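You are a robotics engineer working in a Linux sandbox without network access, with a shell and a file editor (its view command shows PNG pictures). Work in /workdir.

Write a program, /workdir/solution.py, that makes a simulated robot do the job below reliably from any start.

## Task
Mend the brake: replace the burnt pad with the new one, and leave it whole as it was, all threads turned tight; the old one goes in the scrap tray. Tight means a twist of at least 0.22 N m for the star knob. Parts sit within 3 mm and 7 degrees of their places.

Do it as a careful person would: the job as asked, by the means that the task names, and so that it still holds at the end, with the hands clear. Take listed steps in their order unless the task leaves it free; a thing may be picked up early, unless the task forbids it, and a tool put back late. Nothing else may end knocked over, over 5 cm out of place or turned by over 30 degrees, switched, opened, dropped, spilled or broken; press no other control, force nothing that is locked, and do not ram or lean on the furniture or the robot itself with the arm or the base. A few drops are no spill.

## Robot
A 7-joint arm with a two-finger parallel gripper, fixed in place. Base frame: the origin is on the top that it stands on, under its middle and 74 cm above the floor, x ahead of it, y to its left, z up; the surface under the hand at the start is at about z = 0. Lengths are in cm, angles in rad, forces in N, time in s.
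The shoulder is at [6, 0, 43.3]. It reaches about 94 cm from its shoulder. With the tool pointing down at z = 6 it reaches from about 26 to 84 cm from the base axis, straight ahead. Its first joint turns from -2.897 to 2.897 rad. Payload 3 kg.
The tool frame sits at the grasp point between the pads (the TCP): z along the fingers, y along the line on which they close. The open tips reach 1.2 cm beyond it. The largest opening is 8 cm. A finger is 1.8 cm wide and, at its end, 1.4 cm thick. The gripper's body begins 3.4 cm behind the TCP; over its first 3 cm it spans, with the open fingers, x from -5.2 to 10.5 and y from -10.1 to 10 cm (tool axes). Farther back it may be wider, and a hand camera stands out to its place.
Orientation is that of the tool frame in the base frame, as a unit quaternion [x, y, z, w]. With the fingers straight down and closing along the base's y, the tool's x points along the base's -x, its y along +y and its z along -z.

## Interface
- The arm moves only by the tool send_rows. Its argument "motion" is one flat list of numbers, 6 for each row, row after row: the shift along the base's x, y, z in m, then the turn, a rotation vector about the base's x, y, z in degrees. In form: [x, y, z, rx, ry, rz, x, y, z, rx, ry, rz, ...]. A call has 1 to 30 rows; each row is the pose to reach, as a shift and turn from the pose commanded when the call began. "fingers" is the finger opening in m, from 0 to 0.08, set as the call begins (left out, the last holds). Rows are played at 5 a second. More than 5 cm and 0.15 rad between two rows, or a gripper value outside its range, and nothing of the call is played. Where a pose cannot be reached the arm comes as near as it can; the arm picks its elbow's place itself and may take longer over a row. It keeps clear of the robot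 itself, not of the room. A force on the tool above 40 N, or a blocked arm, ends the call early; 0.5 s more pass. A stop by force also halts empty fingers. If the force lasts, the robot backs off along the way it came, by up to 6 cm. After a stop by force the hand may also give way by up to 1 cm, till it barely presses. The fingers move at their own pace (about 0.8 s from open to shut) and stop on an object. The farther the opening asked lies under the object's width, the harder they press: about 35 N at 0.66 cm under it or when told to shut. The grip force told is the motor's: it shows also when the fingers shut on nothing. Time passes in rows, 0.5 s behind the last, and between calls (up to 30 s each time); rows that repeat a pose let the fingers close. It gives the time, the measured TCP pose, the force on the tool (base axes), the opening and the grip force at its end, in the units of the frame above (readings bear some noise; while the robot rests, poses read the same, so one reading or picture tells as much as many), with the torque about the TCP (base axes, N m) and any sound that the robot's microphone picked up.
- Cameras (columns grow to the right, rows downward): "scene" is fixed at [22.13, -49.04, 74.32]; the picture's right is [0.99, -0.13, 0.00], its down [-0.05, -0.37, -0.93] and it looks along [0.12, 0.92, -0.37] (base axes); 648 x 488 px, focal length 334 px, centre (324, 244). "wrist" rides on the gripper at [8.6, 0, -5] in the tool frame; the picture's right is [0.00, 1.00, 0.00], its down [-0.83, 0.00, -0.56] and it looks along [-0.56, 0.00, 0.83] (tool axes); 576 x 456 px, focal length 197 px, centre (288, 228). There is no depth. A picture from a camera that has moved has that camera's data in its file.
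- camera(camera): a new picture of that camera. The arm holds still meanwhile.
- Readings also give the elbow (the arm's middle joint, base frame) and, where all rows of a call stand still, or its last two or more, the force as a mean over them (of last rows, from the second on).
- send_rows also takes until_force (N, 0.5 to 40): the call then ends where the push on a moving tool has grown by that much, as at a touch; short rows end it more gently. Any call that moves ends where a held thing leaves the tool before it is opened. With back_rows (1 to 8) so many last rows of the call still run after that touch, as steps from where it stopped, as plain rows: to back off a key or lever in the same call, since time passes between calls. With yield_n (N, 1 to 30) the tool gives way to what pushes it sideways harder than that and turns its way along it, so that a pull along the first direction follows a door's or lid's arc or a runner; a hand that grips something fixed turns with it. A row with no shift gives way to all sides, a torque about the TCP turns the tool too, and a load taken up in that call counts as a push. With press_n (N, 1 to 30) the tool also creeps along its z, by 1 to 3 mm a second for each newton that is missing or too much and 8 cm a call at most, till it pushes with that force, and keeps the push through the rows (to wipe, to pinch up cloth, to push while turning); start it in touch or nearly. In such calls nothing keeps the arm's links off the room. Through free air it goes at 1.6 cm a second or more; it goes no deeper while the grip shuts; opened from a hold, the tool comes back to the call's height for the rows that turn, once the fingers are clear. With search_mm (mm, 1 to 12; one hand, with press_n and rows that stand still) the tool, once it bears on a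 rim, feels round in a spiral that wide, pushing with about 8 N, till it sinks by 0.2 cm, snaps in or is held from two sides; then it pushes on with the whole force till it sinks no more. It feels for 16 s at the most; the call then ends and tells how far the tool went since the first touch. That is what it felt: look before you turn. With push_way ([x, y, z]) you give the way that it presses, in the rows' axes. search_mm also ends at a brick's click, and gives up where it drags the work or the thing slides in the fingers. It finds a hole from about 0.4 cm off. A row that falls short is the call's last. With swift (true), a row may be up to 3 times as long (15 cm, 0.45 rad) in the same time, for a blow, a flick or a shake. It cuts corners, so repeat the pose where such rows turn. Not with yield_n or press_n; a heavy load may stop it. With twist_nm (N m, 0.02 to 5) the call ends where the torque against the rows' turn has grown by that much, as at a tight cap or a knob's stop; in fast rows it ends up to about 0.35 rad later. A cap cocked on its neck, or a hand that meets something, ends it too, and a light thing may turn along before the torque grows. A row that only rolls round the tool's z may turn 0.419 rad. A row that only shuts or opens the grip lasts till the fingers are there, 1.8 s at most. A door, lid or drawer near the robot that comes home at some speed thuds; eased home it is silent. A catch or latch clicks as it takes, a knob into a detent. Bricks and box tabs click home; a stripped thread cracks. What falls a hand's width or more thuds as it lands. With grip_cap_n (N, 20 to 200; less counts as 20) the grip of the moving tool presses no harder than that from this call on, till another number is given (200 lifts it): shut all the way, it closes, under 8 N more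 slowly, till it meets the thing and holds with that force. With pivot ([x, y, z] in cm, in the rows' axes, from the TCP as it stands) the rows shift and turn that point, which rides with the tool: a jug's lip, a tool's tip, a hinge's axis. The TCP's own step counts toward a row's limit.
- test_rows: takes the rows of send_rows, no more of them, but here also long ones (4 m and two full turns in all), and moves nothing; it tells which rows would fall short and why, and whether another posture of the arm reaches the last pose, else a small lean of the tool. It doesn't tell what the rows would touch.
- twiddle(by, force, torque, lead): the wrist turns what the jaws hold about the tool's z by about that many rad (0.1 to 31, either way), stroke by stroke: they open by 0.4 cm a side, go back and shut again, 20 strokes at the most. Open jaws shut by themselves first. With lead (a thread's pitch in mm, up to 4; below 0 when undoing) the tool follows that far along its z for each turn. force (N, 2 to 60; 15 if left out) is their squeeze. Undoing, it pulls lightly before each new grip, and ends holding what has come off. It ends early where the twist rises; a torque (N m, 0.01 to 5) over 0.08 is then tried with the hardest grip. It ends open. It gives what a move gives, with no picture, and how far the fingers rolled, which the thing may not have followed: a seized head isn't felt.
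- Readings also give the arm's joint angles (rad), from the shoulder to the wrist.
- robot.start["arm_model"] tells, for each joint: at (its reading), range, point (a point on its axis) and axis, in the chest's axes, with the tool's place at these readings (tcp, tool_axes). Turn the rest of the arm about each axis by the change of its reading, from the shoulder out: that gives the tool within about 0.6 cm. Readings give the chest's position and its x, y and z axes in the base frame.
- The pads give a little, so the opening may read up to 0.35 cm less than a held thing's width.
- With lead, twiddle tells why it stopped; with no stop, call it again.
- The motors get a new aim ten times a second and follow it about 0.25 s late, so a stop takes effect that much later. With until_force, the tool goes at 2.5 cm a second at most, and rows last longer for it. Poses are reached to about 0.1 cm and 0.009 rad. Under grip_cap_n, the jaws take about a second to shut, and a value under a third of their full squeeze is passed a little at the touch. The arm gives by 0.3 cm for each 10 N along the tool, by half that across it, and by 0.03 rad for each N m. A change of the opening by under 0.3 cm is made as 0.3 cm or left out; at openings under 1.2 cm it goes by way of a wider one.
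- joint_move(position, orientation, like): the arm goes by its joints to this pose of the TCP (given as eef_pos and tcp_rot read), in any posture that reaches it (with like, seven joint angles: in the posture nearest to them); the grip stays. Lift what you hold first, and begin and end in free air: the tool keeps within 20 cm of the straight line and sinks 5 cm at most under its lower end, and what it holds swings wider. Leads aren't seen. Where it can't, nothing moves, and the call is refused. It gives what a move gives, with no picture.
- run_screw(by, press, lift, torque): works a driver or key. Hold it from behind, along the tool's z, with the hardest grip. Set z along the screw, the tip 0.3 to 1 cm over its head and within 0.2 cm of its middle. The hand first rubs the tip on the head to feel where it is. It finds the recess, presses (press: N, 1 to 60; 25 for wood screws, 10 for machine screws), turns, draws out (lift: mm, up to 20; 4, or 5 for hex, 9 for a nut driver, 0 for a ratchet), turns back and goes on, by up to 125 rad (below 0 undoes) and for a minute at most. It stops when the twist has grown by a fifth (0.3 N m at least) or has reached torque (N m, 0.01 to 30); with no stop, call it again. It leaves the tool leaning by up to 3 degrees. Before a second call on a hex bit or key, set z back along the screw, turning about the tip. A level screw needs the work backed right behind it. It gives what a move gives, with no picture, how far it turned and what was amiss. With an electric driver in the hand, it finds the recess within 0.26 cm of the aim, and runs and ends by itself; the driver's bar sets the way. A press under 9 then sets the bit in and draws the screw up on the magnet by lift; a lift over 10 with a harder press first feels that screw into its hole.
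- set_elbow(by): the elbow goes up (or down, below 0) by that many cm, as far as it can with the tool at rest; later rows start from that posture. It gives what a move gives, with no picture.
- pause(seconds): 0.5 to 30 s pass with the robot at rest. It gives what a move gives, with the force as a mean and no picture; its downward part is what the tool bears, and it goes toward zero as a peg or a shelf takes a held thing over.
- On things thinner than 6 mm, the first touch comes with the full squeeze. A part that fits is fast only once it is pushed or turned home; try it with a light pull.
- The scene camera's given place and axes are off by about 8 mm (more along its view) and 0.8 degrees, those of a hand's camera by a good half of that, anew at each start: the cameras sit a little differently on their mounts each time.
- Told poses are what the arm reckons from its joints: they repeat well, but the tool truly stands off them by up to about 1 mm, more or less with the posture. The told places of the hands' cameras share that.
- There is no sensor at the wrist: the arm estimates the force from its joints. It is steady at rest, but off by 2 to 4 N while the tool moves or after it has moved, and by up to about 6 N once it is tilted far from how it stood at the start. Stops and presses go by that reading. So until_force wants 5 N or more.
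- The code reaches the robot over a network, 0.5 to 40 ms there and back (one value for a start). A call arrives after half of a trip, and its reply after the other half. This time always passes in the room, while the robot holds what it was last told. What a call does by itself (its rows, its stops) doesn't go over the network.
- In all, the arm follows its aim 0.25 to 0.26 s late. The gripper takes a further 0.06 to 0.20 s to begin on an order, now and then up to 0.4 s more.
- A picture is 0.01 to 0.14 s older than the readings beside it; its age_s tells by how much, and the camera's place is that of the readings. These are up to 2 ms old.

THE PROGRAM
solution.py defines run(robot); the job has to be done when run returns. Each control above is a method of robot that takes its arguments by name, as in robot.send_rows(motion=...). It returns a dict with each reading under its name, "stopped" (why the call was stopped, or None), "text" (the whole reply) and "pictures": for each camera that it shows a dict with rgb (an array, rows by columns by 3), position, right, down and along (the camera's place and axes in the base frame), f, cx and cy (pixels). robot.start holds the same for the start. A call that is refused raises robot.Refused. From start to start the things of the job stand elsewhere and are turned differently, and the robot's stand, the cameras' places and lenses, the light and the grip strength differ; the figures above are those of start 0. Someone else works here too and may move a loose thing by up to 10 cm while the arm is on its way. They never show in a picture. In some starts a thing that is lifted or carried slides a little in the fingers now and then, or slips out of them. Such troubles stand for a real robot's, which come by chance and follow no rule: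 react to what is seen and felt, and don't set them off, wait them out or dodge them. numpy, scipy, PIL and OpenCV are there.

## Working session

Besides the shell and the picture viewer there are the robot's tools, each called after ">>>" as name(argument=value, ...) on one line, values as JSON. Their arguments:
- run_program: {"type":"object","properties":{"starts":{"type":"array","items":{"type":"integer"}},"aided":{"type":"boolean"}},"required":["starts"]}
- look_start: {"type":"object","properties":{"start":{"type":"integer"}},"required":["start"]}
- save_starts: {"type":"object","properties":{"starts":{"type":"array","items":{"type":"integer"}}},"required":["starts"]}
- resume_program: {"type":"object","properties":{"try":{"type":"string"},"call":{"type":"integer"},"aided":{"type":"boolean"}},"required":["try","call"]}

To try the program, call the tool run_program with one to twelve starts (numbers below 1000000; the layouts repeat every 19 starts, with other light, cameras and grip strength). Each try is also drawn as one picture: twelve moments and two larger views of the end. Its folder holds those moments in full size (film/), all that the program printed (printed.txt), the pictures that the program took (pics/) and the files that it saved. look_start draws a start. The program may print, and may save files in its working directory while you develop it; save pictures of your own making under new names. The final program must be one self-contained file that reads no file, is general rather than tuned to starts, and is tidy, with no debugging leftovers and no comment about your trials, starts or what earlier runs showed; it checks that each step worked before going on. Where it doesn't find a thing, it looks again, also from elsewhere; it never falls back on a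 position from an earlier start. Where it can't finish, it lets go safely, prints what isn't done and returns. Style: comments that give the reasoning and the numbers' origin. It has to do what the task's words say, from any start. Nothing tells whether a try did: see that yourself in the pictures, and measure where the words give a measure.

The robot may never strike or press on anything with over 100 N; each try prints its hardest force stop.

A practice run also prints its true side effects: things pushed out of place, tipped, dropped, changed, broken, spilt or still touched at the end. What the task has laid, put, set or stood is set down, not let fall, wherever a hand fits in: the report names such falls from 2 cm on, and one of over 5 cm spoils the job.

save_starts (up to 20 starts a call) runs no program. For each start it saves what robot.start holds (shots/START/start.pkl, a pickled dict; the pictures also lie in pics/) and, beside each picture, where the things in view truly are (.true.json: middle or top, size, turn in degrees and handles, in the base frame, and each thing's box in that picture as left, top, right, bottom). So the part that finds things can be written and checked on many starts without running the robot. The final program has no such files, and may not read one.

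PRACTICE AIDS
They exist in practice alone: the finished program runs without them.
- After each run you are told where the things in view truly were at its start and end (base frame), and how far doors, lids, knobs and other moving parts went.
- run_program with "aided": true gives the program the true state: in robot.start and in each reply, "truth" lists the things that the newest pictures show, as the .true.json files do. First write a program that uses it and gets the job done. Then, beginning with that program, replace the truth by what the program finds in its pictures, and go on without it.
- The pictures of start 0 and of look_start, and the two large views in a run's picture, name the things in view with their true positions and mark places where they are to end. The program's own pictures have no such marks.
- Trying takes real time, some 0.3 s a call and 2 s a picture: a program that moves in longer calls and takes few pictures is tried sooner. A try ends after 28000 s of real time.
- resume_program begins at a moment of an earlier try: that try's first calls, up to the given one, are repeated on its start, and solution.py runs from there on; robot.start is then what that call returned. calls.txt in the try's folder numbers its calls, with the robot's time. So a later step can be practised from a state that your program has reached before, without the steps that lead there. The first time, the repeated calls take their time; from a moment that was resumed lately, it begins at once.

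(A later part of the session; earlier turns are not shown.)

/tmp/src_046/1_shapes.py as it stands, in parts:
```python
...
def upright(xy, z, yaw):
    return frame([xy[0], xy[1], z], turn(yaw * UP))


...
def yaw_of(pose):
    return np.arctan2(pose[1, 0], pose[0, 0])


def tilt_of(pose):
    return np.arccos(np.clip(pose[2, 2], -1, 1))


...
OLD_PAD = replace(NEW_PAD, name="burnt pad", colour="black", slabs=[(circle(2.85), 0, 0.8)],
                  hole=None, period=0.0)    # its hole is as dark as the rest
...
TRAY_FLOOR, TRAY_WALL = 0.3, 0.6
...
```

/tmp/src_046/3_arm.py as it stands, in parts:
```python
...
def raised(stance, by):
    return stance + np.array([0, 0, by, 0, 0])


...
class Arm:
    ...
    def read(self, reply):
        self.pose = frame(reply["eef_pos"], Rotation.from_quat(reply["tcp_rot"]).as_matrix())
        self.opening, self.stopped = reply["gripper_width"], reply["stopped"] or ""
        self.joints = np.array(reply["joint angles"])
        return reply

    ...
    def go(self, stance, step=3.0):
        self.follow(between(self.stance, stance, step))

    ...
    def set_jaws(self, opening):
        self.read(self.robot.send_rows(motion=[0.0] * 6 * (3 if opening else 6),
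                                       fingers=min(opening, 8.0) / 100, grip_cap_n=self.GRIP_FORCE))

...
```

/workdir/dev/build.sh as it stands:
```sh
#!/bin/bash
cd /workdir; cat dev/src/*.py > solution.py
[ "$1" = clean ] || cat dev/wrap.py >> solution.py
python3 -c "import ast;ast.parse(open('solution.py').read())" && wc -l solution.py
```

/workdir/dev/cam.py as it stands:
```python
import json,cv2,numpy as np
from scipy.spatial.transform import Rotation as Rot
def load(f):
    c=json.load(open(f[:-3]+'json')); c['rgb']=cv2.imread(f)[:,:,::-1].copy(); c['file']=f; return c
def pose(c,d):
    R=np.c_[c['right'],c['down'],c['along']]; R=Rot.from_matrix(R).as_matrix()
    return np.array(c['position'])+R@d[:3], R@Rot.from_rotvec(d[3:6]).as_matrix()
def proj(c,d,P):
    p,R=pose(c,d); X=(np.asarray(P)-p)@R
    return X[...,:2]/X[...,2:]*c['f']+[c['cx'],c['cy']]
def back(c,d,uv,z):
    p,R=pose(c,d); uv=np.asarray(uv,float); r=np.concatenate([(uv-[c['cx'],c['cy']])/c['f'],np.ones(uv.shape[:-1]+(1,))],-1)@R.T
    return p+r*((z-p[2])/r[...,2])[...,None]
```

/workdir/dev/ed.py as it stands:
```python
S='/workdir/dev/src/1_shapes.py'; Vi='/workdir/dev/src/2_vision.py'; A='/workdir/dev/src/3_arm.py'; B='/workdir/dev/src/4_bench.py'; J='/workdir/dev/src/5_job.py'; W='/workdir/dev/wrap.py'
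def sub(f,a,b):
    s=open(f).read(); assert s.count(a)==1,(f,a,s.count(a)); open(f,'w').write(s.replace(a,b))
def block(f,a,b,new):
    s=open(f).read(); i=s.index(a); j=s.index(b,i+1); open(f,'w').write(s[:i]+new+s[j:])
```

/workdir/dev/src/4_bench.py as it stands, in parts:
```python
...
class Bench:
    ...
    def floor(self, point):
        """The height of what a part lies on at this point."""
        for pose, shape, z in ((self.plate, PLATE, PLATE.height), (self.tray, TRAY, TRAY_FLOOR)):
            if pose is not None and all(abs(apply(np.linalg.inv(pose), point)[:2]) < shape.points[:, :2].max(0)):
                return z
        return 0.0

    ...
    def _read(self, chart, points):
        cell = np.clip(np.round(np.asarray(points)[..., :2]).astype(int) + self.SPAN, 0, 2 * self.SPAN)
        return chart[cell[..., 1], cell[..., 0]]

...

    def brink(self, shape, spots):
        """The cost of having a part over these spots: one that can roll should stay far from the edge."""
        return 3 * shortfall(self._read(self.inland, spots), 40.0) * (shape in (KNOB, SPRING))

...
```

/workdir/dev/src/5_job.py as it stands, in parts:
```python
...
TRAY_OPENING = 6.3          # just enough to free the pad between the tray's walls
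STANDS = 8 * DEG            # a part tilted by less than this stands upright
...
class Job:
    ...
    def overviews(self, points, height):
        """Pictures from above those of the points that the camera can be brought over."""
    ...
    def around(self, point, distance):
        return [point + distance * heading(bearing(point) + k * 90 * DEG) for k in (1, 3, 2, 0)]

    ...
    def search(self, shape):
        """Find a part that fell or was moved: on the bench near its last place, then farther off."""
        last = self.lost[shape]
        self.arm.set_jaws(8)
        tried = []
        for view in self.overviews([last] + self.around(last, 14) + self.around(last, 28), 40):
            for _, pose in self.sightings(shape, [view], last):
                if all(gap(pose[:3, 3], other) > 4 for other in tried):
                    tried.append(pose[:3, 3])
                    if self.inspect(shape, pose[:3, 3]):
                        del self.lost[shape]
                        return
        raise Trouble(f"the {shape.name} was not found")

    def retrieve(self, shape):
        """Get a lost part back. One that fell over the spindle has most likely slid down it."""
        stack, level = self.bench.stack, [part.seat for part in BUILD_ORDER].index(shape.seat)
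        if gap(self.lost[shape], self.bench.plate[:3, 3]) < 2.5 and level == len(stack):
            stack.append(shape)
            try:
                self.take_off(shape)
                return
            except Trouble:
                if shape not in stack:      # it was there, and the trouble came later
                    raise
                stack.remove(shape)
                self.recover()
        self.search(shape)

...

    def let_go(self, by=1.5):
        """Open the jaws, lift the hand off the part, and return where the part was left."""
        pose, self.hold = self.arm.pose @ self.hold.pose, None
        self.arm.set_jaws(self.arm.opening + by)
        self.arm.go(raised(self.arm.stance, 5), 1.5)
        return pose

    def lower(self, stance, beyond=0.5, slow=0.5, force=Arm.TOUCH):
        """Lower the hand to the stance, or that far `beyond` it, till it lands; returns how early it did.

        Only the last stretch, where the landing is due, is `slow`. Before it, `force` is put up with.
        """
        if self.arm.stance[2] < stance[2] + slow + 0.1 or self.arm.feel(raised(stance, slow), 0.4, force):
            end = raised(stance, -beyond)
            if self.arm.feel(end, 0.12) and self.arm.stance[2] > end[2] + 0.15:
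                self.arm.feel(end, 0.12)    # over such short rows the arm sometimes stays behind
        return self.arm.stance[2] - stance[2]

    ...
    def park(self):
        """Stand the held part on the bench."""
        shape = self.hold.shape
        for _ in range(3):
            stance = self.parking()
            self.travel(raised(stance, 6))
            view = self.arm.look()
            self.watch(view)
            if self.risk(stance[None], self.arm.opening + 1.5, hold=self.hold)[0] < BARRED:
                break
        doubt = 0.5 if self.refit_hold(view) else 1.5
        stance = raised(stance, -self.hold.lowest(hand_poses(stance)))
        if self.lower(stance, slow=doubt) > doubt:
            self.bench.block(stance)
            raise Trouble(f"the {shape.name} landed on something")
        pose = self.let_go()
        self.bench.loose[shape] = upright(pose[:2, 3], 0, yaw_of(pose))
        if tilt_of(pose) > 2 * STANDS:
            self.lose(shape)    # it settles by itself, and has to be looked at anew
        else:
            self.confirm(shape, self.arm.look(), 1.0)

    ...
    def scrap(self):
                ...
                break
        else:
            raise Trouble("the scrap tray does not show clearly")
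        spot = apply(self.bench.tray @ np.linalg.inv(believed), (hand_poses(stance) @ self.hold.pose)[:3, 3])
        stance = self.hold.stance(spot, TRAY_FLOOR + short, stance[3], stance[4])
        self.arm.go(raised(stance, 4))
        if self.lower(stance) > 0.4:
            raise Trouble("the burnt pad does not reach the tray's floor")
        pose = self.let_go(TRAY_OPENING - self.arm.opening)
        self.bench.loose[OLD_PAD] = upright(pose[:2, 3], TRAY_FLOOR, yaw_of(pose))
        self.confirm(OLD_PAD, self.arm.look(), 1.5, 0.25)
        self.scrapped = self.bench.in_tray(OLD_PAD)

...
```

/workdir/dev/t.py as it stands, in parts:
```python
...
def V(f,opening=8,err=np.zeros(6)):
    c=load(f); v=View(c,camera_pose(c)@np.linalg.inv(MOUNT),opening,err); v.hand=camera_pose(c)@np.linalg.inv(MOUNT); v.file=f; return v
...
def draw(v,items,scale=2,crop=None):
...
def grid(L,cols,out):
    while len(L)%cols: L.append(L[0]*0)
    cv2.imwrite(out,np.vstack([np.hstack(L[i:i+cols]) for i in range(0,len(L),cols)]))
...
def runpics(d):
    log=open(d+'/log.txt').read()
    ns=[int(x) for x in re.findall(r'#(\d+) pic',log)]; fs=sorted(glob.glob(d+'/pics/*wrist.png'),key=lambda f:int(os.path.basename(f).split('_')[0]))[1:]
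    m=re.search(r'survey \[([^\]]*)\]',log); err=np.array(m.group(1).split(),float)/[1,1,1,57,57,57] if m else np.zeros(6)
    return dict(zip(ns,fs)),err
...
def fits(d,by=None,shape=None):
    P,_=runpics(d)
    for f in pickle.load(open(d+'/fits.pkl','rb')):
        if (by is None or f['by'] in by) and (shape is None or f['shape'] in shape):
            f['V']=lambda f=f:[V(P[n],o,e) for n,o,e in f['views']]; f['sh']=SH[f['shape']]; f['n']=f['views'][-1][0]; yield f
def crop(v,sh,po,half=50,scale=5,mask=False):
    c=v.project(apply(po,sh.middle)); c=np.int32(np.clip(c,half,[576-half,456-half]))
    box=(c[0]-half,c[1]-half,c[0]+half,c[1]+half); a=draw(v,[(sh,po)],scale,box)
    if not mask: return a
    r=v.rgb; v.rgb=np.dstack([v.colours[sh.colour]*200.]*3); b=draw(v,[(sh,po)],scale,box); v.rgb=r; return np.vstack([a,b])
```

>>> resume_program(try="046_start1025", call=283)

```text
start 1025: the program ran to its end; ended at 668 s after 5 calls; force stops 0; side effects: none; picture: runs/047_start1025/film.png
truly, at the start (base frame, cm): new pad middle [27.2, 73.1, 0.5], turned -112.0 degrees; brake hub middle [15.5, 55.0, 5.6], turned -90.0 degrees; brass thrust ring middle [15.5, 55.0, 7.7], turned -90.0 degrees; yellow spring middle [15.5, 55.0, 9.8], turned -90.0 degrees; star knob middle [15.5, 55.0, 12.6], turned -90.0 degrees; burnt pad middle [15.5, 55.0, 3.4], turned -90.0 degrees; scrap tray top [20.0, 28.0, 0.3], turned 90.0 degrees; scrap tray middle [20.0, 28.0, 1.5], turned -90.0 degrees
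truly, at the end (base frame, cm): new pad middle [15.5, 55.1, 3.5], turned -90.0 degrees; brake hub middle [15.4, 55.0, 5.6], turned -91.0 degrees; brass thrust ring middle [43.7, 34.4, 0.5], turned -90.0 degrees; yellow spring middle [33.4, 40.5, 1.6], turned -89.0 degrees; star knob middle [1.5, 53.8, 1.3], turned 66.0 degrees; burnt pad middle [20.4, 28.1, 0.9], turned 143.0 degrees; scrap tray top [20.0, 28.0, 0.3], turned 90.0 degrees; scrap tray middle [20.0, 28.0, 1.5], turned -90.0 degrees; leaflet middle [48.9, 78.9, 13.3], turned -84.0 degrees
time: 660.5
eef_pos: [15.02, 55.4, 6.47]
tcp_rot: [0.83, -0.377, 0.373, 0.171]
contact_force: [16.3, -6.7, 7.1]
mean force: [-0.76, 1.52, 4.06]
wrist_torque: [0.29, 0.07, -0.02]
gripper_width: 3.76
gripper_force: 37.8
joint angles: [1.51, 1.04, 0.082, 1.464, -0.59, 1.398, -0.375]
elbow: [7.31, 31.41, 52.2]
joints allow a turn about the tool's z of: [2.967, -3.491]
the tool went since the first touch: [-0.09, -0.02, 0.0]
chest position: [-0.0, -0.01, 43.28]
chest axes: [[1.0, 0.0, 0.0], [0.0, 1.0, 0.0001], [0.0, -0.0001, 1.0]]
open 662.5 [15.03, 55.34, 6.46] [-0.8, 2.5, 2.6] 5.26 None [ 1.51  1.04  0.08  1.47 -0.59  1.4  -0.38]
pause 664.0 [15.03, 55.35, 6.47] [-0.7, 2.6, 2.7] 5.26 None [ 1.51  1.04  0.08  1.47 -0.59  1.4  -0.38]
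up 665.3 [14.16, 55.73, 7.78] [-0.4, 2.4, -0.7] 5.26 None [ 1.51  1.01  0.09  1.48 -0.58  1.41 -0.37]
up 666.7 [14.16, 55.7, 9.26] [-1.5, 2.1, 1.3] 5.26 None [ 1.51  0.98  0.1   1.5  -0.58  1.42 -0.38]
up 668.0 [14.24, 55.74, 10.74] [-2.7, 1.2, -0.2] 5.26 None [ 1.51  0.95  0.1   1.51 -0.58  1.44 -0.39]
```

```bash
cd /workdir; cat > /tmp/e.py <<'E'
exec(open('/workdir/dev/ed.py').read())
block(J,"    def let_go(self","    def lower(",'''    def let_go(self, by=1.5):
        """Open the jaws, lift the hand off the part, and return where the part was left."""
        shape, pose, self.hold = self.hold.shape, self.arm.pose @ self.hold.pose, None
        if shape not in self.bench.stack:
            self.bench.loose[shape] = upright(pose[:2, 3], self.bench.floor(pose[:3, 3]), yaw_of(pose))
        self.arm.set_jaws(self.arm.opening + by)
        self.arm.go(raised(self.arm.stance, 5), 1.5)
        return pose

''')
sub(J,'''        pose = self.let_go()
        self.bench.loose[shape] = upright(pose[:2, 3], 0, yaw_of(pose))
        if tilt_of(pose) > 2 * STANDS:''','''        if tilt_of(self.let_go()) > 2 * STANDS:''')
sub(J,'''        pose = self.let_go(TRAY_OPENING - self.arm.opening)
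        self.bench.loose[OLD_PAD] = upright(pose[:2, 3], TRAY_FLOOR, yaw_of(pose))
''','''        self.let_go(TRAY_OPENING - self.arm.opening)
''')
sub(J,"if shape not in stack:      # it was there, and the trouble came later","if shape not in self.lost:      # it was there, and the trouble came later")
sub(J,'''        tried = []
        for view in self.overviews([last] + self.around(last, 14) + self.around(last, 28), 40):''','''        farther = [point for distance in (14, 28) for point in self.around(last, distance)
                   if self.bench.inland_at(point) > 10]
        tried = []
        for view in self.overviews([last] + farther, 40):''')
sub(B,'''    def brink(self, shape, spots):''','''    def inland_at(self, points):
        """Level distance to the bench's edge alone."""
        return self._read(self.inland, points)

    def brink(self, shape, spots):''')
sub(B,"self._read(self.inland, spots), 40.0)","self.inland_at(spots), 40.0)")
E
python3 /tmp/e.py; dev/build.sh; cat dev/src/*.py | awk 'length>100' | wc -l;  cat dev/src/*.py | awk 'length>110' | wc -l
```

```text
1749 solution.py
89
15
```

>>> run_program(starts=[54,2000,2001,2002,2003,2004,2005,2006,2007,2008,2009,2010], aided=true)

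```text
start 54: the program ran to its end; ended at 899 s after 334 calls; force stops 0; side effects: none; picture: runs/048_start54/film.png
truly, at the start (base frame, cm): new pad middle [19.2, 68.4, 0.5], turned -7.0 degrees; brake hub middle [15.5, 55.0, 5.6], turned -90.0 degrees; brass thrust ring middle [15.5, 55.0, 7.7], turned -90.0 degrees; yellow spring middle [15.5, 55.0, 9.8], turned -90.0 degrees; star knob middle [15.5, 55.0, 12.6], turned -90.0 degrees; burnt pad middle [15.5, 55.0, 3.4], turned -90.0 degrees; scrap tray top [20.0, 28.0, 0.3], turned 90.0 degrees
truly, at the end (base frame, cm): brake hub middle [15.5, 55.0, 5.6], turned -89.0 degrees; yellow spring middle [15.6, 55.0, 9.8], turned 119.0 degrees; star knob middle [15.5, 55.0, 12.6], turned -149.0 degrees; burnt pad middle [20.6, 28.1, 0.9], turned 140.0 degrees; scrap tray top [20.0, 28.0, 0.3], turned 90.0 degrees; scrap tray middle [20.0, 28.0, 1.5], turned -90.0 degrees
The brake is mended.

start 2000: the program ran to its end; ended at 888 s after 347 calls; force stops 0; side effects: none; picture: runs/048_start2000/film.png
truly, at the start (base frame, cm): new pad middle [22.9, 65.1, 0.5], turned 147.0 degrees; brake hub middle [20.5, 50.0, 5.6], turned -90.0 degrees; star knob middle [20.5, 50.0, 12.6], turned -90.0 degrees; scrap tray top [25.0, 23.0, 0.3], turned 90.0 degrees; scrap tray middle [25.0, 23.0, 1.5], turned -90.0 degrees; trial roll middle [64.0, -5.0, 4.9], turned -60.0 degrees
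truly, at the end (base frame, cm): brake hub middle [20.5, 50.0, 5.6], turned -106.0 degrees; star knob middle [20.5, 50.0, 12.6], turned 87.0 degrees; burnt pad middle [24.8, 23.1, 0.9], turned 87.0 degrees; scrap tray top [25.0, 23.0, 0.3], turned 90.0 degrees; leaflet middle [54.1, 68.6, 13.3], turned -75.0 degrees; scrap tray middle [25.0, 23.0, 1.5], turned -90.0 degrees
The brake is mended.

start 2001: the program ran to its end; ended at 971 s after 391 calls; force stops 0; side effects: none; picture: runs/048_start2001/film.png
truly, at the start (base frame, cm): new pad middle [27.1, -46.0, 0.5], turned -83.0 degrees; brake hub middle [31.5, -39.2, 5.6], turned 135.0 degrees; brass thrust ring middle [31.5, -39.2, 7.7], turned 135.0 degrees; yellow spring middle [31.5, -39.2, 9.8], turned 135.0 degrees; star knob middle [31.5, -39.2, 12.6], turned 135.0 degrees; burnt pad middle [31.5, -39.2, 3.4], turned 135.0 degrees; scrap tray top [9.2, -23.3, 0.3], turned -45.0 degrees
truly, at the end (base frame, cm): new pad middle [31.5, -39.3, 3.4], turned -135.0 degrees; brake hub middle [31.4, -39.2, 5.6], turned 134.0 degrees; brass thrust ring middle [31.5, -39.2, 7.7], turned 120.0 degrees; yellow spring middle [31.6, -39.3, 9.8], turned 71.0 degrees; star knob middle [31.5, -39.2, 12.6], turned 72.0 degrees; burnt pad middle [8.9, -23.9, 0.9], turned 1.0 degrees; scrap tray top [9.2, -23.3, 0.3], turned -45.0 degrees; scrap tray middle [9.2, -23.3, 1.5], turned 135.0 degrees; leaflet middle [17.4, -75.0, 13.3], turned 137.0 degrees
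The brake is mended.

start 2002: the program ran to its end; ended at 980 s after 378 calls; force stops 0; side effects: none; picture: runs/048_start2002/film.png
truly, at the start (base frame, cm): new pad middle [49.6, 45.4, 0.5], turned 165.0 degrees; brake hub middle [46.3, 24.4, 5.6], turned -135.0 degrees; brass thrust ring middle [46.3, 24.4, 7.7], turned -135.0 degrees; yellow spring middle [46.3, 24.4, 9.8], turned -135.0 degrees; star knob middle [46.3, 24.4, 12.6], turned -135.0 degrees; burnt pad middle [46.3, 24.4, 3.4], turned -135.0 degrees; scrap tray top [30.4, 2.1, 0.3], turned 45.0 degrees
truly, at the end (base frame, cm): brake hub middle [46.4, 24.4, 5.6], turned -134.0 degrees; yellow spring middle [46.4, 24.4, 9.8], turned -153.0 degrees; star knob middle [46.3, 24.4, 12.6], turned 163.0 degrees; burnt pad middle [30.4, 2.2, 0.9], turned 66.0 degrees; scrap tray top [30.4, 2.1, 0.3], turned 45.0 degrees; leaflet middle [81.8, 21.8, 13.3], turned -148.0 degrees; scrap tray middle [30.4, 2.1, 1.5], turned -135.0 degrees
The brake is mended.

start 2003: the program ran to its end; ended at 923 s after 336 calls; force stops 0; side effects: none; picture: runs/048_start2003/film.png
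truly, at the start (base frame, cm): new pad middle [15.6, 68.4, 0.5], turned -23.0 degrees; brake hub middle [20.5, 55.0, 5.6], turned -90.0 degrees; brass thrust ring middle [20.5, 55.0, 7.7], turned -90.0 degrees; yellow spring middle [20.5, 55.0, 9.8], turned -90.0 degrees; star knob middle [20.5, 55.0, 12.6], turned -90.0 degrees; burnt pad middle [20.5, 55.0, 3.4], turned -90.0 degrees; scrap tray top [25.0, 28.0, 0.3], turned 90.0 degrees
truly, at the end (base frame, cm): brake hub middle [20.5, 55.0, 5.6], turned -90.0 degrees; yellow spring middle [20.5, 55.1, 9.8], turned -110.0 degrees; star knob middle [20.5, 55.0, 12.6], turned -153.0 degrees; burnt pad middle [24.9, 28.0, 0.9], turned 33.0 degrees; scrap tray top [25.0, 28.0, 0.3], turned 90.0 degrees; leaflet middle [44.6, 78.2, 13.3], turned -91.0 degrees; scrap tray middle [25.0, 28.0, 1.5], turned -90.0 degrees
The brake is mended.

start 2004: the program ran to its end; ended at 980 s after 364 calls; force stops 0; side effects: none; picture: runs/048_start2004/film.png
truly, at the start (base frame, cm): new pad middle [4.0, 70.1, 0.5], turned -57.0 degrees; brake hub middle [20.5, 55.0, 5.6], turned -90.0 degrees; brass thrust ring middle [20.5, 55.0, 7.7], turned -90.0 degrees; yellow spring middle [20.5, 55.0, 9.8], turned -90.0 degrees; star knob middle [20.5, 55.0, 12.6], turned -90.0 degrees; burnt pad middle [20.5, 55.0, 3.4], turned -90.0 degrees; scrap tray top [25.0, 28.0, 0.3], turned 90.0 degrees
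truly, at the end (base frame, cm): new pad middle [20.5, 55.0, 3.5], turned 0.0 degrees; brake hub middle [20.5, 55.0, 5.6], turned -90.0 degrees; brass thrust ring middle [20.5, 55.0, 7.8], turned -91.0 degrees; yellow spring middle [12.4, 59.9, 1.1], turned 43.0 degrees; star knob middle [20.5, 55.0, 12.6], turned -135.0 degrees; burnt pad middle [24.9, 28.1, 0.9], turned -175.0 degrees; scrap tray top [25.0, 28.0, 0.3], turned 90.0 degrees; leaflet middle [54.8, 69.7, 13.3], turned -88.0 degrees; scrap tray middle [25.0, 28.0, 1.5], turned -90.0 degrees
The brake is mended.

start 2005: the program ran to its end; ended at 975 s after 399 calls; force stops 0; side effects: none; picture: runs/048_start2005/film.png
truly, at the start (base frame, cm): new pad middle [18.5, 71.7, 0.5], turned 33.0 degrees; brake hub middle [20.5, 50.0, 5.6], turned -90.0 degrees; brass thrust ring middle [20.5, 50.0, 7.7], turned -90.0 degrees; yellow spring middle [20.5, 50.0, 9.8], turned -90.0 degrees; star knob middle [20.5, 50.0, 12.6], turned -90.0 degrees; burnt pad middle [20.5, 50.0, 3.4], turned -90.0 degrees; scrap tray top [25.0, 23.0, 0.3], turned 90.0 degrees
truly, at the end (base frame, cm): brake hub middle [20.5, 50.0, 5.6], turned -76.0 degrees; star knob middle [20.5, 50.0, 12.6], turned 91.0 degrees; burnt pad middle [24.8, 22.8, 0.9], turned 172.0 degrees; scrap tray top [25.0, 23.0, 0.3], turned 90.0 degrees; leaflet middle [51.4, 65.9, 13.3], turned -81.0 degrees; scrap tray middle [25.0, 23.0, 1.5], turned -90.0 degrees
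The brake is mended.

start 2006: the program ran to its end; ended at 923 s after 333 calls; force stops 0; side effects: none; picture: runs/048_start2006/film.png
truly, at the start (base frame, cm): new pad middle [66.9, -4.5, 0.5], turned -175.0 degrees; brake hub middle [45.0, -10.5, 5.6], turned -180.0 degrees; brass thrust ring middle [45.0, -10.5, 7.7], turned -180.0 degrees; yellow spring middle [45.0, -10.5, 9.8], turned -180.0 degrees; star knob middle [45.0, -10.5, 12.6], turned -180.0 degrees; burnt pad middle [45.0, -10.5, 3.4], turned -180.0 degrees; scrap tray top [18.0, -15.0, 0.3], turned 0.0 degrees; leaflet middle [63.2, -33.8, 13.3], turned 168.0 degrees
truly, at the end (base frame, cm): new pad middle [45.0, -10.5, 3.4], turned -89.0 degrees; brake hub middle [45.0, -10.5, 5.6], turned -165.0 degrees; brass thrust ring middle [45.0, -10.5, 7.7], turned 180.0 degrees; yellow spring middle [45.0, -10.6, 9.8], turned 180.0 degrees; star knob middle [45.0, -10.5, 12.6], turned -147.0 degrees; burnt pad middle [18.7, -15.8, 0.9], turned 46.0 degrees; scrap tray top [18.0, -15.0, 0.3], turned 0.0 degrees; leaflet middle [63.2, -33.8, 13.3], turned 168.0 degrees; scrap tray middle [18.0, -15.0, 1.5], turned -180.0 degrees
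The brake is mended.

start 2007: the program ran to its end; ended at 901 s after 328 calls; force stops 0; side effects: none; picture: runs/048_start2007/film.png
truly, at the start (base frame, cm): new pad middle [29.9, 48.6, 0.5], turned 122.0 degrees; brake hub middle [10.5, 50.0, 5.6], turned -90.0 degrees; brass thrust ring middle [10.5, 50.0, 7.7], turned -90.0 degrees; yellow spring middle [10.5, 50.0, 9.8], turned -90.0 degrees; star knob middle [10.5, 50.0, 12.6], turned -90.0 degrees; burnt pad middle [10.5, 50.0, 3.4], turned -90.0 degrees; scrap tray top [15.0, 23.0, 0.3], turned 90.0 degrees; scrap tray middle [15.0, 23.0, 1.5], turned -90.0 degrees
truly, at the end (base frame, cm): new pad middle [10.5, 50.0, 3.4], turned 0.0 degrees; brake hub middle [10.5, 50.0, 5.6], turned -90.0 degrees; brass thrust ring middle [10.5, 50.0, 7.7], turned -90.0 degrees; yellow spring middle [10.5, 50.1, 9.8], turned -90.0 degrees; star knob middle [10.5, 50.0, 12.6], turned -139.0 degrees; burnt pad middle [15.1, 26.1, 0.9], turned -120.0 degrees; scrap tray top [15.0, 23.0, 0.3], turned 90.0 degrees; scrap tray middle [15.0, 23.0, 1.5], turned -90.0 degrees
The brake is mended.

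start 2008: the program ran to its end; ended at 933 s after 358 calls; force stops 0; side effects: none; picture: runs/048_start2008/film.png
truly, at the start (base frame, cm): new pad middle [54.1, -9.8, 0.5], turned -31.0 degrees; brake hub middle [55.0, -20.5, 5.6], turned -180.0 degrees; brass thrust ring middle [55.0, -20.5, 7.7], turned -180.0 degrees; yellow spring middle [55.0, -20.5, 9.8], turned -180.0 degrees; star knob middle [55.0, -20.5, 12.6], turned -180.0 degrees; burnt pad middle [55.0, -20.5, 3.4], turned -180.0 degrees; scrap tray top [28.0, -25.0, 0.3], turned 0.0 degrees; scrap tray middle [28.0, -25.0, 1.5], turned 180.0 degrees
truly, at the end (base frame, cm): new pad middle [55.0, -20.5, 3.4], turned 1.0 degrees; brake hub middle [55.1, -20.5, 5.6], turned 30.0 degrees; brass thrust ring middle [55.0, -20.5, 7.7], turned -152.0 degrees; yellow spring middle [55.1, -20.5, 9.8], turned -168.0 degrees; star knob middle [55.0, -20.5, 12.6], turned 167.0 degrees; burnt pad middle [28.1, -24.8, 0.8], turned 132.0 degrees; scrap tray top [28.0, -25.0, 0.3], turned 0.0 degrees; leaflet middle [80.7, -50.5, 13.3], turned 163.0 degrees; scrap tray middle [28.0, -25.0, 1.5], turned 180.0 degrees
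The brake is mended.

start 2009: the program ran to its end; ended at 784 s after 474 calls; force stops 0; side effects: none; picture: runs/048_start2009/film.png
truly, at the start (base frame, cm): new pad middle [30.4, 18.6, 0.5], turned -138.0 degrees; brake hub middle [55.0, 15.5, 5.6], turned 0.0 degrees; brass thrust ring middle [55.0, 15.5, 7.7], turned 0.0 degrees; yellow spring middle [55.0, 15.5, 9.8], turned 0.0 degrees; star knob middle [55.0, 15.5, 12.6], turned 0.0 degrees; burnt pad middle [55.0, 15.5, 3.4], turned 0.0 degrees; scrap tray top [82.0, 20.0, 0.3], turned 180.0 degrees
truly, at the end (base frame, cm): new pad middle [55.0, 15.5, 3.5], turned 178.0 degrees; brake hub middle [55.0, 15.4, 5.6], turned 1.0 degrees; brass thrust ring middle [55.0, 15.4, 7.8], turned 2.0 degrees; yellow spring middle [38.2, 17.8, 1.6], turned -36.0 degrees; star knob middle [55.0, 1.6, 1.3], turned 2.0 degrees; burnt pad middle [82.0, 19.9, 0.9], turned -126.0 degrees; scrap tray top [82.0, 20.0, 0.3], turned 180.0 degrees; leaflet middle [40.4, 50.2, 13.3], turned 18.0 degrees
Not done: the spring is not fitted; the star knob is not fitted

start 2010: the program ran to its end; ended at 900 s after 348 calls; force stops 1, the hardest at 40 N; side effects: none; picture: runs/048_start2010/film.png
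truly, at the start (base frame, cm): new pad middle [23.5, 52.3, 0.5], turned -3.0 degrees; brake hub middle [10.5, 55.0, 5.6], turned -90.0 degrees; brass thrust ring middle [10.5, 55.0, 7.7], turned -90.0 degrees; yellow spring middle [10.5, 55.0, 9.8], turned -90.0 degrees; star knob middle [10.5, 55.0, 12.6], turned -90.0 degrees; burnt pad middle [10.5, 55.0, 3.4], turned -90.0 degrees; scrap tray top [15.0, 28.0, 0.3], turned 90.0 degrees; scrap tray middle [15.0, 28.0, 1.5], turned -90.0 degrees
truly, at the end (base frame, cm): new pad middle [10.5, 55.1, 3.4], turned 0.0 degrees; brake hub middle [10.5, 55.0, 5.6], turned -90.0 degrees; brass thrust ring middle [10.5, 55.0, 7.7], turned -90.0 degrees; yellow spring middle [10.4, 55.0, 9.8], turned -107.0 degrees; star knob middle [10.5, 55.0, 12.6], turned -146.0 degrees; burnt pad middle [15.0, 28.0, 0.9], turned -15.0 degrees; scrap tray top [15.0, 28.0, 0.3], turned 90.0 degrees; scrap tray middle [15.0, 28.0, 1.5], turned -90.0 degrees; leaflet middle [40.1, 83.3, 13.3], turned -79.0 degrees
The brake is mended.
```

```bash
cd /workdir; grep -v 'stops so far' runs/048_start2004/log.txt | grep -n '' | sed -n '/pick spring/,$p' | cut -c1-190 | head -90
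```

```text
261:pick spring
262:   choose [12.36 40.25  2.07] tw69 yaw150 p48 cost 0.15 (best 0.15) via z16
263:   #293 send_rows t691 [20.14, 55.46, 16.03] F [-1.8, -0.3, 0.8] w 4.26 0.0   
264:   #296 pic
265:   confirm spring [12.63 40.09  1.6 ] y90.0 t0.0 s0.97 TRUE [12.7, 40.0, 1.6] y-90.0 t0
266:   #298 send_rows t698 [12.41, 40.23, 2.57] F [-1.2, -0.5, 1.8] w 4.26 0.0   
267:   #299 send_rows t700 [12.4, 40.25, 2.12] F [-2.0, 0.1, 2.7] w 4.26 0.1   
268:   lower 0.05
269:   #300 pic
270:   confirm spring [12.66 40.07  1.6 ] y90.0 t0.0 s0.93 TRUE [12.7, 40.0, 1.6] y-90.0 t0
271:   #301 send_rows t702 [12.33, 40.2, 2.09] F [-2.4, -0.3, 2.2] w 2.23 31.9   [ 1.62  0.82  0.01  2.14 -0.89  0.95 -0.17]
272:thread
273:   #303 test row 21, 22, 23, 24, 25, 26, 27 (row 21: joint 5, 6 at its end (1 is at the shoulder); short by 0.2 cm and 0.279 rad; another posture of the arm reache
274:   #304 test row 21, 22, 23, 24, 25, 26 (row 21: joint 5, 6 at its end (1 is at the shoulder); short by 0.2 cm and 0.227 rad; another posture of the arm reaches th
275:   choose [20.2  55.42 10.29] tw60 yaw135 p48 cost 0.92 (best 0.89) via z18
276:   #309 pic
277:   refit_plate [20.4  55.22  0.  ] y90.0 t0.0 s0.86
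278:   refit_hold spring [12.73 62.97 15.84] y75.0 t0.4 in-tool [-1.26  0.02  1.72] lp 47.5 s0.69 TRUE [12.8, 62.8, 13.6] y-112.0 t1
279:   #311 send_rows t718 [20.04, 55.57, 16.1] F [-2.2, 1.2, 2.4] w 2.1 33.5  stopped in row 4: the force on the tool changed by as much as was aske 
280:   #312 send_rows t727 [18.5, 57.04, 10.26] F [-4.9, 3.8, 6.9] w 2.1 32.8   
281:   #313 send_rows t729 [18.48, 57.05, 10.27] F [-2.1, 0.3, 0.6] w 3.61 0.1   
282:   #316 pic
283:pick star knob
284:   choose [41.6  31.42  2.  ] tw78 yaw120 p0 cost 0.16 (best 0.16) via z16
285:   #318 send_rows t733 [18.62, 56.82, 15.92] F [-2.0, 0.9, 2.2] w 6.8 0.0   
286:   #322 pic
287:   confirm star knob [41.6  31.41  1.25] y119.8 t0.0 s0.91 TRUE [41.5, 31.3, 1.3] y-120.0 t0
288:   #324 send_rows t744 [41.6, 31.44, 2.45] F [-0.3, 2.5, -1.3] w 6.8 0.1   
289:   #325 send_rows t746 [41.63, 31.46, 2.02] F [-0.8, 2.1, -2.3] w 6.8 0.0   
290:   lower 0.02
291:   #326 pic
292:   confirm star knob [41.55 31.45  1.25] y119.3 t0.0 s0.86 TRUE [41.5, 31.3, 1.3] y-120.0 t0
293:   #327 send_rows t748 [41.62, 31.46, 2.02] F [-0.7, 2.0, -2.4] w 4.72 32.9   [ 0.66  0.76  0.02  2.31 -0.2   0.07 -1.22]
294:thread
295:   choose [20.38 55.26 14.32] tw45 yaw120 p0 cost 0.27 (best 0.27) via z30
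296:   #334 pic
297:   refit_plate [20.44 55.12  0.  ] y90.1 t0.0 s1.00
298:   refit_hold star knob [14.78 64.72 15.47] y119.9 t1.6 in-tool [-0.1   0.06  2.01] lp -1.4 s0.92 TRUE [14.8, 64.5, 15.5] y-119.0 t0
299:   #336 send_rows t767 [20.53, 55.08, 15.46] F [0.4, 1.9, -0.9] w 4.7 33.0   
300:   #337 send_rows t768 [20.58, 55.04, 15.01] F [0.2, 3.2, 0.0] w 4.7 32.5   
301:   #338 send_rows t770 [20.5, 55.16, 14.54] F [0.2, 2.0, -2.0] w 4.7 32.6  stopped in row 8: the force on the tool changed by as much as was aske 
302:   lower 0.20
303:   #339 send_rows t782 [20.52, 55.18, 14.34] F [-1.0, 1.4, 0.7] w 4.7 32.8  stopped in row 2: it sank and bears again, or is held from two sides;  
304:start_thread
305:   #340 send_rows t786 [20.62, 55.1, 14.3] F [-0.3, -3.2, 7.1] w 4.7 32.7   
306:   #341 send_rows t787 [20.62, 55.1, 14.3] F [-0.3, -3.2, 7.0] w 4.7 32.6   [ 1.36  0.56 -0.04  2.12  0.06  0.46  0.91]
307:   #342 send_rows t790 [20.62, 55.1, 14.31] F [0.6, 1.0, -1.6] w 4.7 32.4  stopped in row 8: the force on the tool changed by as much as was aske 
308:tighten
309:   #344 twiddle t856 [20.51, 55.12, 13.9] F [0.2, 1.6, -0.6] w 7.14 0.1 17.104  [ 1.68  0.61 -0.34  2.1   0.43  0.49  2.07]
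310:   #345 twiddle t924 [20.56, 55.05, 13.52] F [-0.4, 4.3, -0.4] w 7.14 0.1 15.708  [ 1.69  0.62 -0.34  2.11  0.43  0.48  2.08]
311:   #346 twiddle t962 [20.52, 55.1, 13.4] F [0.2, 1.5, -0.5] w 7.12 0.1 3.211 the twist at the wrist rose to the torque asked for [ 1.07  0.59  0.22  2.11 -0.28  0.45 -0.09]
312:   nudge 2 0.09 w7.12
313:   nudge -2 0.06 w7.12
314:   #349 send_rows t966 [20.52, 55.1, 13.39] F [0.1, 1.4, -0.5] w 4.7 30.9   [ 1.07  0.59  0.22  2.11 -0.28  0.46 -0.09]
315:   nudge -2 0.78 w4.70
316:   nudge -2 0.68 w4.70
317:   nudge -2 0.88 w4.70
318:   nudge -2 0.93 w4.70
319:   #354 send_rows t971 [20.52, 55.13, 13.4] F [-2.1, 1.9, -0.4] w 6.8 0.1   
320:   #357 set_elbow t976 [20.48, 55.06, 17.42] F [0.4, 3.0, -0.5] w 6.8 0.1   [ 0.94  0.52  0.35  2.13 -0.34  0.54 -0.55]
321:   #358 pic
322:   #359 set_elbow t976 [20.48, 55.06, 17.41] F [0.4, 3.0, -0.5] w 6.8 0.0   [ 0.94  0.52  0.35  2.13 -0.34  0.54 -0.55]
323:   choose [16.13 62.52 19.4 ] tw39 yaw120 p0 cost 0.00 (best 0.00) via z19
324:   #363 pic
325:withdraw
326:END cpu 34
```

```bash
cd /workdir; grep -v 'stops so far' runs/048_start2009/log.txt | sed -n '/pick spring/,$p' | cut -c1-210 | head -40; grep TROUBLE runs/048_start2009/log.txt; echo; grep -v 'stops so far' runs/048_start2010/log.txt | grep -B14 -A8 TROUBLE | cut -c1-200
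```

```text
pick spring
   choose [42.76 16.5   1.63] tw-53 yaw-28 p-28 cost 4.47 (best 4.47) via z16
   #293 send_rows t645 [55.24, 15.56, 15.99] F [-0.1, 0.3, -1.4] w 4.3 0.1   
   #297 pic
   confirm spring [42.57 16.67  1.16] y150.9 t90.0 s0.89 TRUE [42.7, 16.6, 1.1] y60.0 t90
   #299 send_rows t656 [42.72, 16.65, 2.17] F [1.0, -0.2, 0.7] w 4.3 0.1   
   #300 send_rows t658 [42.69, 16.57, 1.57] F [0.2, -0.2, 0.2] w 4.3 0.1   
   lower -0.06
   #301 pic
TROUBLE the spring is not where it was (last support 0.31)
recover
   #302 pause t660 [42.68, 16.57, 1.57] F [0.3, -0.3, 0.2] w 4.3 0.1   
   #303 send_rows t661 [42.68, 16.57, 1.57] F [0.3, -0.3, 0.2] w 5.28 0.1   
retrieve spring
search spring
   #305 send_rows t666 [42.62, 16.56, 16.09] F [-0.5, -0.4, -0.8] w 7.98 0.1   
   #306 set_elbow t667 [42.62, 16.56, 16.09] F [-0.5, -0.3, -0.8] w 7.98 0.1   [ 1.67  0.56 -0.9   2.8   0.36 -0.14  1.02]
   choose [43.43 20.24 31.04] tw69 yaw98 p34 cost 0.00 (best 0.00) via z31
   #311 pic
inspect spring
   #312 set_elbow t677 [43.45, 20.27, 31.03] F [1.5, -0.8, -0.9] w 7.98 0.2   [ 2.28  0.17 -1.61  2.42 -0.39  1.06 -0.81]
   choose [44.59 19.93 11.04] tw55 yaw82 p34 cost 0.57 (best 0.57) via z31
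   #316 pic
   #317 set_elbow t682 [44.56, 19.86, 11.03] F [0.0, -0.1, 0.5] w 7.98 0.1   [ 1.06  0.59 -0.43  2.28 -0.25  0.77 -0.57]
   choose [51.52 19.07 11.01] tw60 yaw82 p34 cost 0.36 (best 0.36) via z15
   #321 pic
   inspect [42.61 16.55  1.16] y150.8 t90.0 TRUE [42.7, 16.6, 1.1] y60.0 t90
pick spring
   #322 set_elbow t687 [51.53, 19.11, 11.01] F [2.0, -0.3, -0.5] w 7.98 0.0   [ 0.83  0.66 -0.3   2.09 -0.36  0.84 -0.59]
   choose [42.31 16.72  1.61] tw126 yaw151 p50 cost 4.89 (best 4.89) via z19
   #324 send_rows t688 [51.53, 19.1, 11.01] F [1.8, -0.3, -0.5] w 4.3 0.0   
   #328 pic
   confirm spring [42.58 16.54  1.16] y151.5 t90.0 s0.84 TRUE [42.7, 16.6, 1.1] y60.0 t90
   #330 send_rows t699 [42.25, 16.74, 2.13] F [1.4, 0.6, -0.9] w 4.3 0.0   
   #331 send_rows t700 [42.25, 16.69, 1.63] F [0.6, 0.4, -0.6] w 4.3 0.0   
   lower 0.02
   #332 pic
   confirm spring [42.59 16.53  1.16] y151.0 t90.0 s0.75 TRUE [42.7, 16.6, 1.1] y60.0 t90
   #333 send_rows t702 [42.25, 16.7, 1.64] F [0.7, 0.5, -0.4] w 2.2 31.0   [ 1.02  0.81 -0.3   2.38 -1.93  0.67  0.13]
park
TROUBLE stopped in row 10: the held thing left the tool; the commanded pose is now the measured one (last support 0.97)
TROUBLE stopped in row 5: the held thing left the tool; the commanded pose is now the measured one (last support 0.89)
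TROUBLE the spring is not where it was (last support 0.31)
TROUBLE the arm fell short of its goal (last support 0.97)
TROUBLE the arm fell short of its goal (last support 0.97)
TROUBLE there is no clear stance within reach (last support 0.97)
TROUBLE the arm fell short of its goal (last support 0.97)
TROUBLE there is no clear stance within reach (last support 0.97)
TROUBLE the arm fell short of its goal (last support 0.97)
TROUBLE there is no clear stance within reach (last support 0.97)
TROUBLE the arm fell short of its goal (last support 0.97)
TROUBLE there is no clear stance within reach (last support 0.97)
TROUBLE the arm fell short of its goal (last support 0.97)
TROUBLE the arm fell short of its goal (last support 0.97)

   #173 send_rows t474 [14.69, 27.74, 1.97] F [-1.0, 0.4, 1.9] w 6.29 0.0   
   #175 pic
   confirm burnt pad [14.64 27.77  0.7 ] y165.0 t0.0 s0.57 TRUE [15.0, 28.0, 0.9] y-15.0 t0
pick new pad
   #176 set_elbow t477 [14.69, 27.77, 6.93] F [0.4, 1.5, -0.4] w 6.29 0.0   [ 0.88  0.47  0.3   2.76  0.34  0.21 -2.84]
   #177 test row 19, 20, 21, 22, 23, 24, 25, 26, 27, 28, 29, 30 (row 19: joint 2, 7 at its end (1 is at the shoulder); short by 0.3 cm and 1.117 rad; another postu
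   #178 test row 19, 20, 21, 22, 23, 24, 25, 26, 27, 28, 29, 30 (row 19: joint 2, 7 at its end (1 is at the shoulder); short by 0.4 cm and 1.222 rad; another postu
   #179 test row 20, 21, 22, 23, 24, 25, 26, 27, 28, 29, 30 (row 20: joint 2, 7 at its end (1 is at the shoulder); short by 0.3 cm and 1.169 rad; another posture o
   #180 test row 20, 21, 22, 23, 24, 25, 26, 27, 28, 29, 30 (row 20: joint 2, 7 at its end (1 is at the shoulder); short by 0.3 cm and 1.239 rad; another posture o
   #181 test row 18, 19, 20, 21, 22, 23, 24, 25 (row 18: joint 2, 7 at its end (1 is at the shoulder); short by 0.4 cm and 1.082 rad; another posture of the arm re
   #182 test row 18, 19, 20, 21, 22, 23, 24, 25, 26 (row 18: joint 2, 7 at its end (1 is at the shoulder); short by 0.3 cm and 1.204 rad; another posture of the ar
   choose [23.23 52.37  1.59] tw124 yaw-165 p48 cost 3.19 (best 1.05) via z13
   #184 send_rows t480 [14.69, 27.77, 6.93] F [0.3, 1.4, -0.4] w 7.81 0.1   
   #187 send_rows t487 [23.29, 52.24, 7.27] F [-3.8, -4.8, -1.3] w 7.81 0.1  stopped in row 12: the force on the tool passed its limit at 40 N (the 
TROUBLE stopped in row 12: the force on the tool passed its limit at 40 N (the readings are from after the stop); the commanded pose is now the measured one (last support 0.57)
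recover
   #188 pause t489 [23.29, 52.26, 7.3] F [-3.9, -4.3, -1.4] w 7.81 0.1   
   #189 send_rows t490 [23.29, 52.25, 7.3] F [-4.0, -4.6, -1.4] w 7.81 0.1   
pick new pad
   #191 set_elbow t494 [23.26, 52.22, 16.05] F [-3.0, -2.3, -1.2] w 7.81 0.0   [ 1.64  0.52 -0.26  2.22 -1.54  0.63 -0.58]
   #192 test row 18, 19, 20, 21, 22, 23, 24, 25, 26, 30 (row 18: joint 5, 6 at its end (1 is at the shoulder); short by 0.3 cm and 0.89 rad; another posture of the
   #193 test row 20, 21, 22, 23, 24, 25, 26, 27, 30 (row 20: joint 5, 6 at its end (1 is at the shoulder); short by 0.3 cm and 0.785 rad; another posture of the ar
   #194 test row 19, 20, 21, 22, 23, 24, 25, 26, 27, 28, 29, 30 (row 19: joint 5, 6 at its end (1 is at the shoulder); short by 0.2 cm and 1.047 rad; another postu
```

```bash
cd /workdir; grep -v 'stops so far' runs/048_start2009/log.txt | sed -n '/#333 send/,$p' | cut -c1-250 | head -42
```

```text
   #333 send_rows t702 [42.25, 16.7, 1.64] F [0.7, 0.5, -0.4] w 2.2 31.0   [ 1.02  0.81 -0.3   2.38 -1.93  0.67  0.13]
park
   #335 set_elbow t706 [42.34, 16.68, 6.61] F [0.5, -0.8, -1.8] w 2.2 31.0   [ 0.87  0.61 -0.18  2.49 -1.93  0.75 -0.01]
   choose [38.24 17.77  2.24] tw93 yaw122 p-28 cost 3.69 (best 3.69) via z7
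   #339 pic
   refit_hold spring [37.91 18.2   7.55] y120.5 t13.5 in-tool [0.94 0.12 2.04] lp -41.1 s0.64 TRUE [38.0, 18.2, 7.7] y-35.0 t13
   #340 send_rows t715 [38.18, 17.74, 2.99] F [1.2, 1.7, 0.5] w 2.2 31.6   
   #341 send_rows t717 [38.24, 17.76, 2.36] F [0.5, 0.3, 1.3] w 2.2 31.2  stopped in row 8: the force on the tool changed by as much as was aske 
   lower -0.11
   #342 send_rows t718 [38.24, 17.77, 2.36] F [0.6, 0.1, 0.8] w 3.67 0.1   
   #344 pic
   confirm spring [38.2  17.73  1.6 ] y120.5 t0.0 s0.94 TRUE [38.2, 17.8, 1.6] y-36.0 t0
pick spring
   #345 set_elbow t723 [38.23, 17.73, 7.34] F [0.1, 1.0, -2.0] w 3.67 0.1   [ 0.01  0.54  0.39  2.56  1.03  0.34 -2.78]
   #346 test row 24, 25, 26, 27, 28, 29, 30 (row 24: joint 2, 7 at its end (1 is at the shoulder); short by 0.1 cm and 0.698 rad; another posture of the arm reache
   #347 test row 24, 25, 26, 27, 28, 29, 30 (row 24: joint 2, 7 at its end (1 is at the shoulder); short by 0.1 cm and 0.733 rad; another posture of the arm reache
   choose [38.42 17.53  2.07] tw-71 yaw-43 p48 cost 0.57 (best 0.52) via z7
   #349 send_rows t724 [38.23, 17.71, 7.33] F [0.1, 1.1, -2.1] w 4.3 0.1   
   #353 pic
   confirm spring [38.17 17.78  1.6 ] y120.5 t0.0 s0.97 TRUE [38.2, 17.8, 1.6] y-36.0 t0
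TROUBLE the arm fell short of its goal (last support 0.97)
recover
   #355 pause t733 [37.97, 17.45, 7.09] F [0.0, -0.4, 0.2] w 4.3 0.1   
   #356 send_rows t735 [37.97, 17.44, 7.09] F [0.0, -0.4, 0.2] w 5.28 0.1   
TROUBLE the arm fell short of its goal (last support 0.97)
pick spring
   #358 test row 5, 6, 7, 8, 9, 10, 11, 12, 13, 14, 15, 16, 17, 18, 19, 20, 21, 22, 23, 24 (row 5: joint 5, 6 at its end (1 is at the shoulder); short by 0.3 cm an
   #359 test row 4, 5, 6, 7, 8, 9, 10, 11, 12, 13, 14, 15, 16, 17, 18, 19, 20, 21, 22, 23 (row 4: joint 5, 6 at its end (1 is at the shoulder); short by 0.2 cm and
   #360 test row 5, 6, 7, 8, 9, 10, 11, 12, 13, 14, 15, 16, 17, 18, 19, 20 (row 5: joint 5, 6 at its end (1 is at the shoulder); short by 0.2 cm and 0.07 rad; anot
   #361 test row 4, 5, 6, 7, 8, 9, 10, 11, 12, 13, 14, 15, 16, 17, 18, 19, 20 (row 4: joint 5, 6 at its end (1 is at the shoulder); short by 0.3 cm and 0.052 rad; 
   #362 test row 4, 5, 6, 7, 8, 9, 10, 11, 12, 13, 14, 15, 16, 17, 18, 19, 20, 21, 22, 23 (row 4: joint 5, 6 at its end (1 is at the shoulder); short by 0.3 cm and
   #363 test row 3, 4, 5, 6, 7, 8, 9, 10, 11, 12, 13, 14, 15, 16, 17, 18, 19, 20, 21 (row 3: joint 5, 6 at its end (1 is at the shoulder); short by 0.2 cm and 0.07
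   #364 test row 2, 3, 4, 5, 6, 7, 8, 9, 10, 11, 12, 13, 14, 15, 16, 17, 18, 19, 20, 21 (row 2: joint 5, 6 at its end (1 is at the shoulder); short by 2.9 cm and 0
   #365 test row 2, 3, 4, 5, 6, 7, 8, 9, 10, 11, 12 (row 2: joint 5, 6 at its end (1 is at the shoulder); short by 0.3 cm and 0.087 rad; another posture of the arm
   #366 test row 5, 6, 7, 8, 9, 10, 11, 12, 13, 14, 15, 16, 17 (row 5: joint 5, 6 at its end (1 is at the shoulder); short by 0.3 cm and 0.087 rad; another posture
   #367 test row 4, 5, 6, 7, 8, 9, 10, 11, 12, 13, 14, 15, 16, 17 (row 4: joint 5, 6 at its end (1 is at the shoulder); short by 0.2 cm and 0.052 rad; another post
   #368 test row 2, 3, 4, 5, 6, 7, 8, 9, 10, 11, 12, 13, 14, 15, 16, 17, 18, 19, 20, 21, 22, 23, 24, 25 (row 2: joint 5, 6 at its end (1 is at the shoulder); short
   #369 test row 2, 3, 4, 5, 6, 7, 8, 9, 10, 11, 12, 13, 14 (row 2: joint 5, 6 at its end (1 is at the shoulder); short by 0.2 cm and 0.07 rad; another posture of 
   #370 test row 4, 5, 6, 7, 8, 9, 10, 11, 12, 13, 14, 15, 16, 17, 18, 19, 20, 21, 22, 23, 24, 25, 26 (row 4: joint 5, 6 at its end (1 is at the shoulder); short b
   #371 test row 3, 4, 5, 6, 7, 8, 9, 10, 11, 12, 13, 14, 15, 16, 17, 18, 19, 20, 21, 22, 23, 24 (row 3: joint 5, 6 at its end (1 is at the shoulder); short by 0.2
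   #372 test row 2, 3, 4, 5, 6, 7, 8, 9, 10, 11, 12, 13, 14, 15, 16, 17, 18, 19, 20, 21, 22, 23, 24, 25, 26, 27, 28, 29, 30 (row 2: joint 5, 6 at its end (1 is at 
   #373 test row 2, 3, 4, 5, 6, 7, 8, 9, 10, 11, 12, 13, 14, 15, 16 (row 2: joint 5, 6 at its end (1 is at the shoulder); short by 0.2 cm and 0.052 rad; another po
```

```bash
cd /workdir; cat > /tmp/e.py <<'E'
exec(open('/workdir/dev/t.py').read())
d='runs/048_start2004'
P,err=runpics(d)
L=[]
for f in fits(d,['refit_hold'],['spring']):
    v=f['V']()[0]; L.append(cv2.resize(crop(v,f['sh'],f['pose'],70,4),(560,560)))
v=V(P[316],3.6,err); L.append(cv2.resize(draw(v,[],2,(140,100,440,400)),(560,560)))
grid(L,3,'/tmp/m.png')
E
python3 /tmp/e.py
```

```text
(no output)
```

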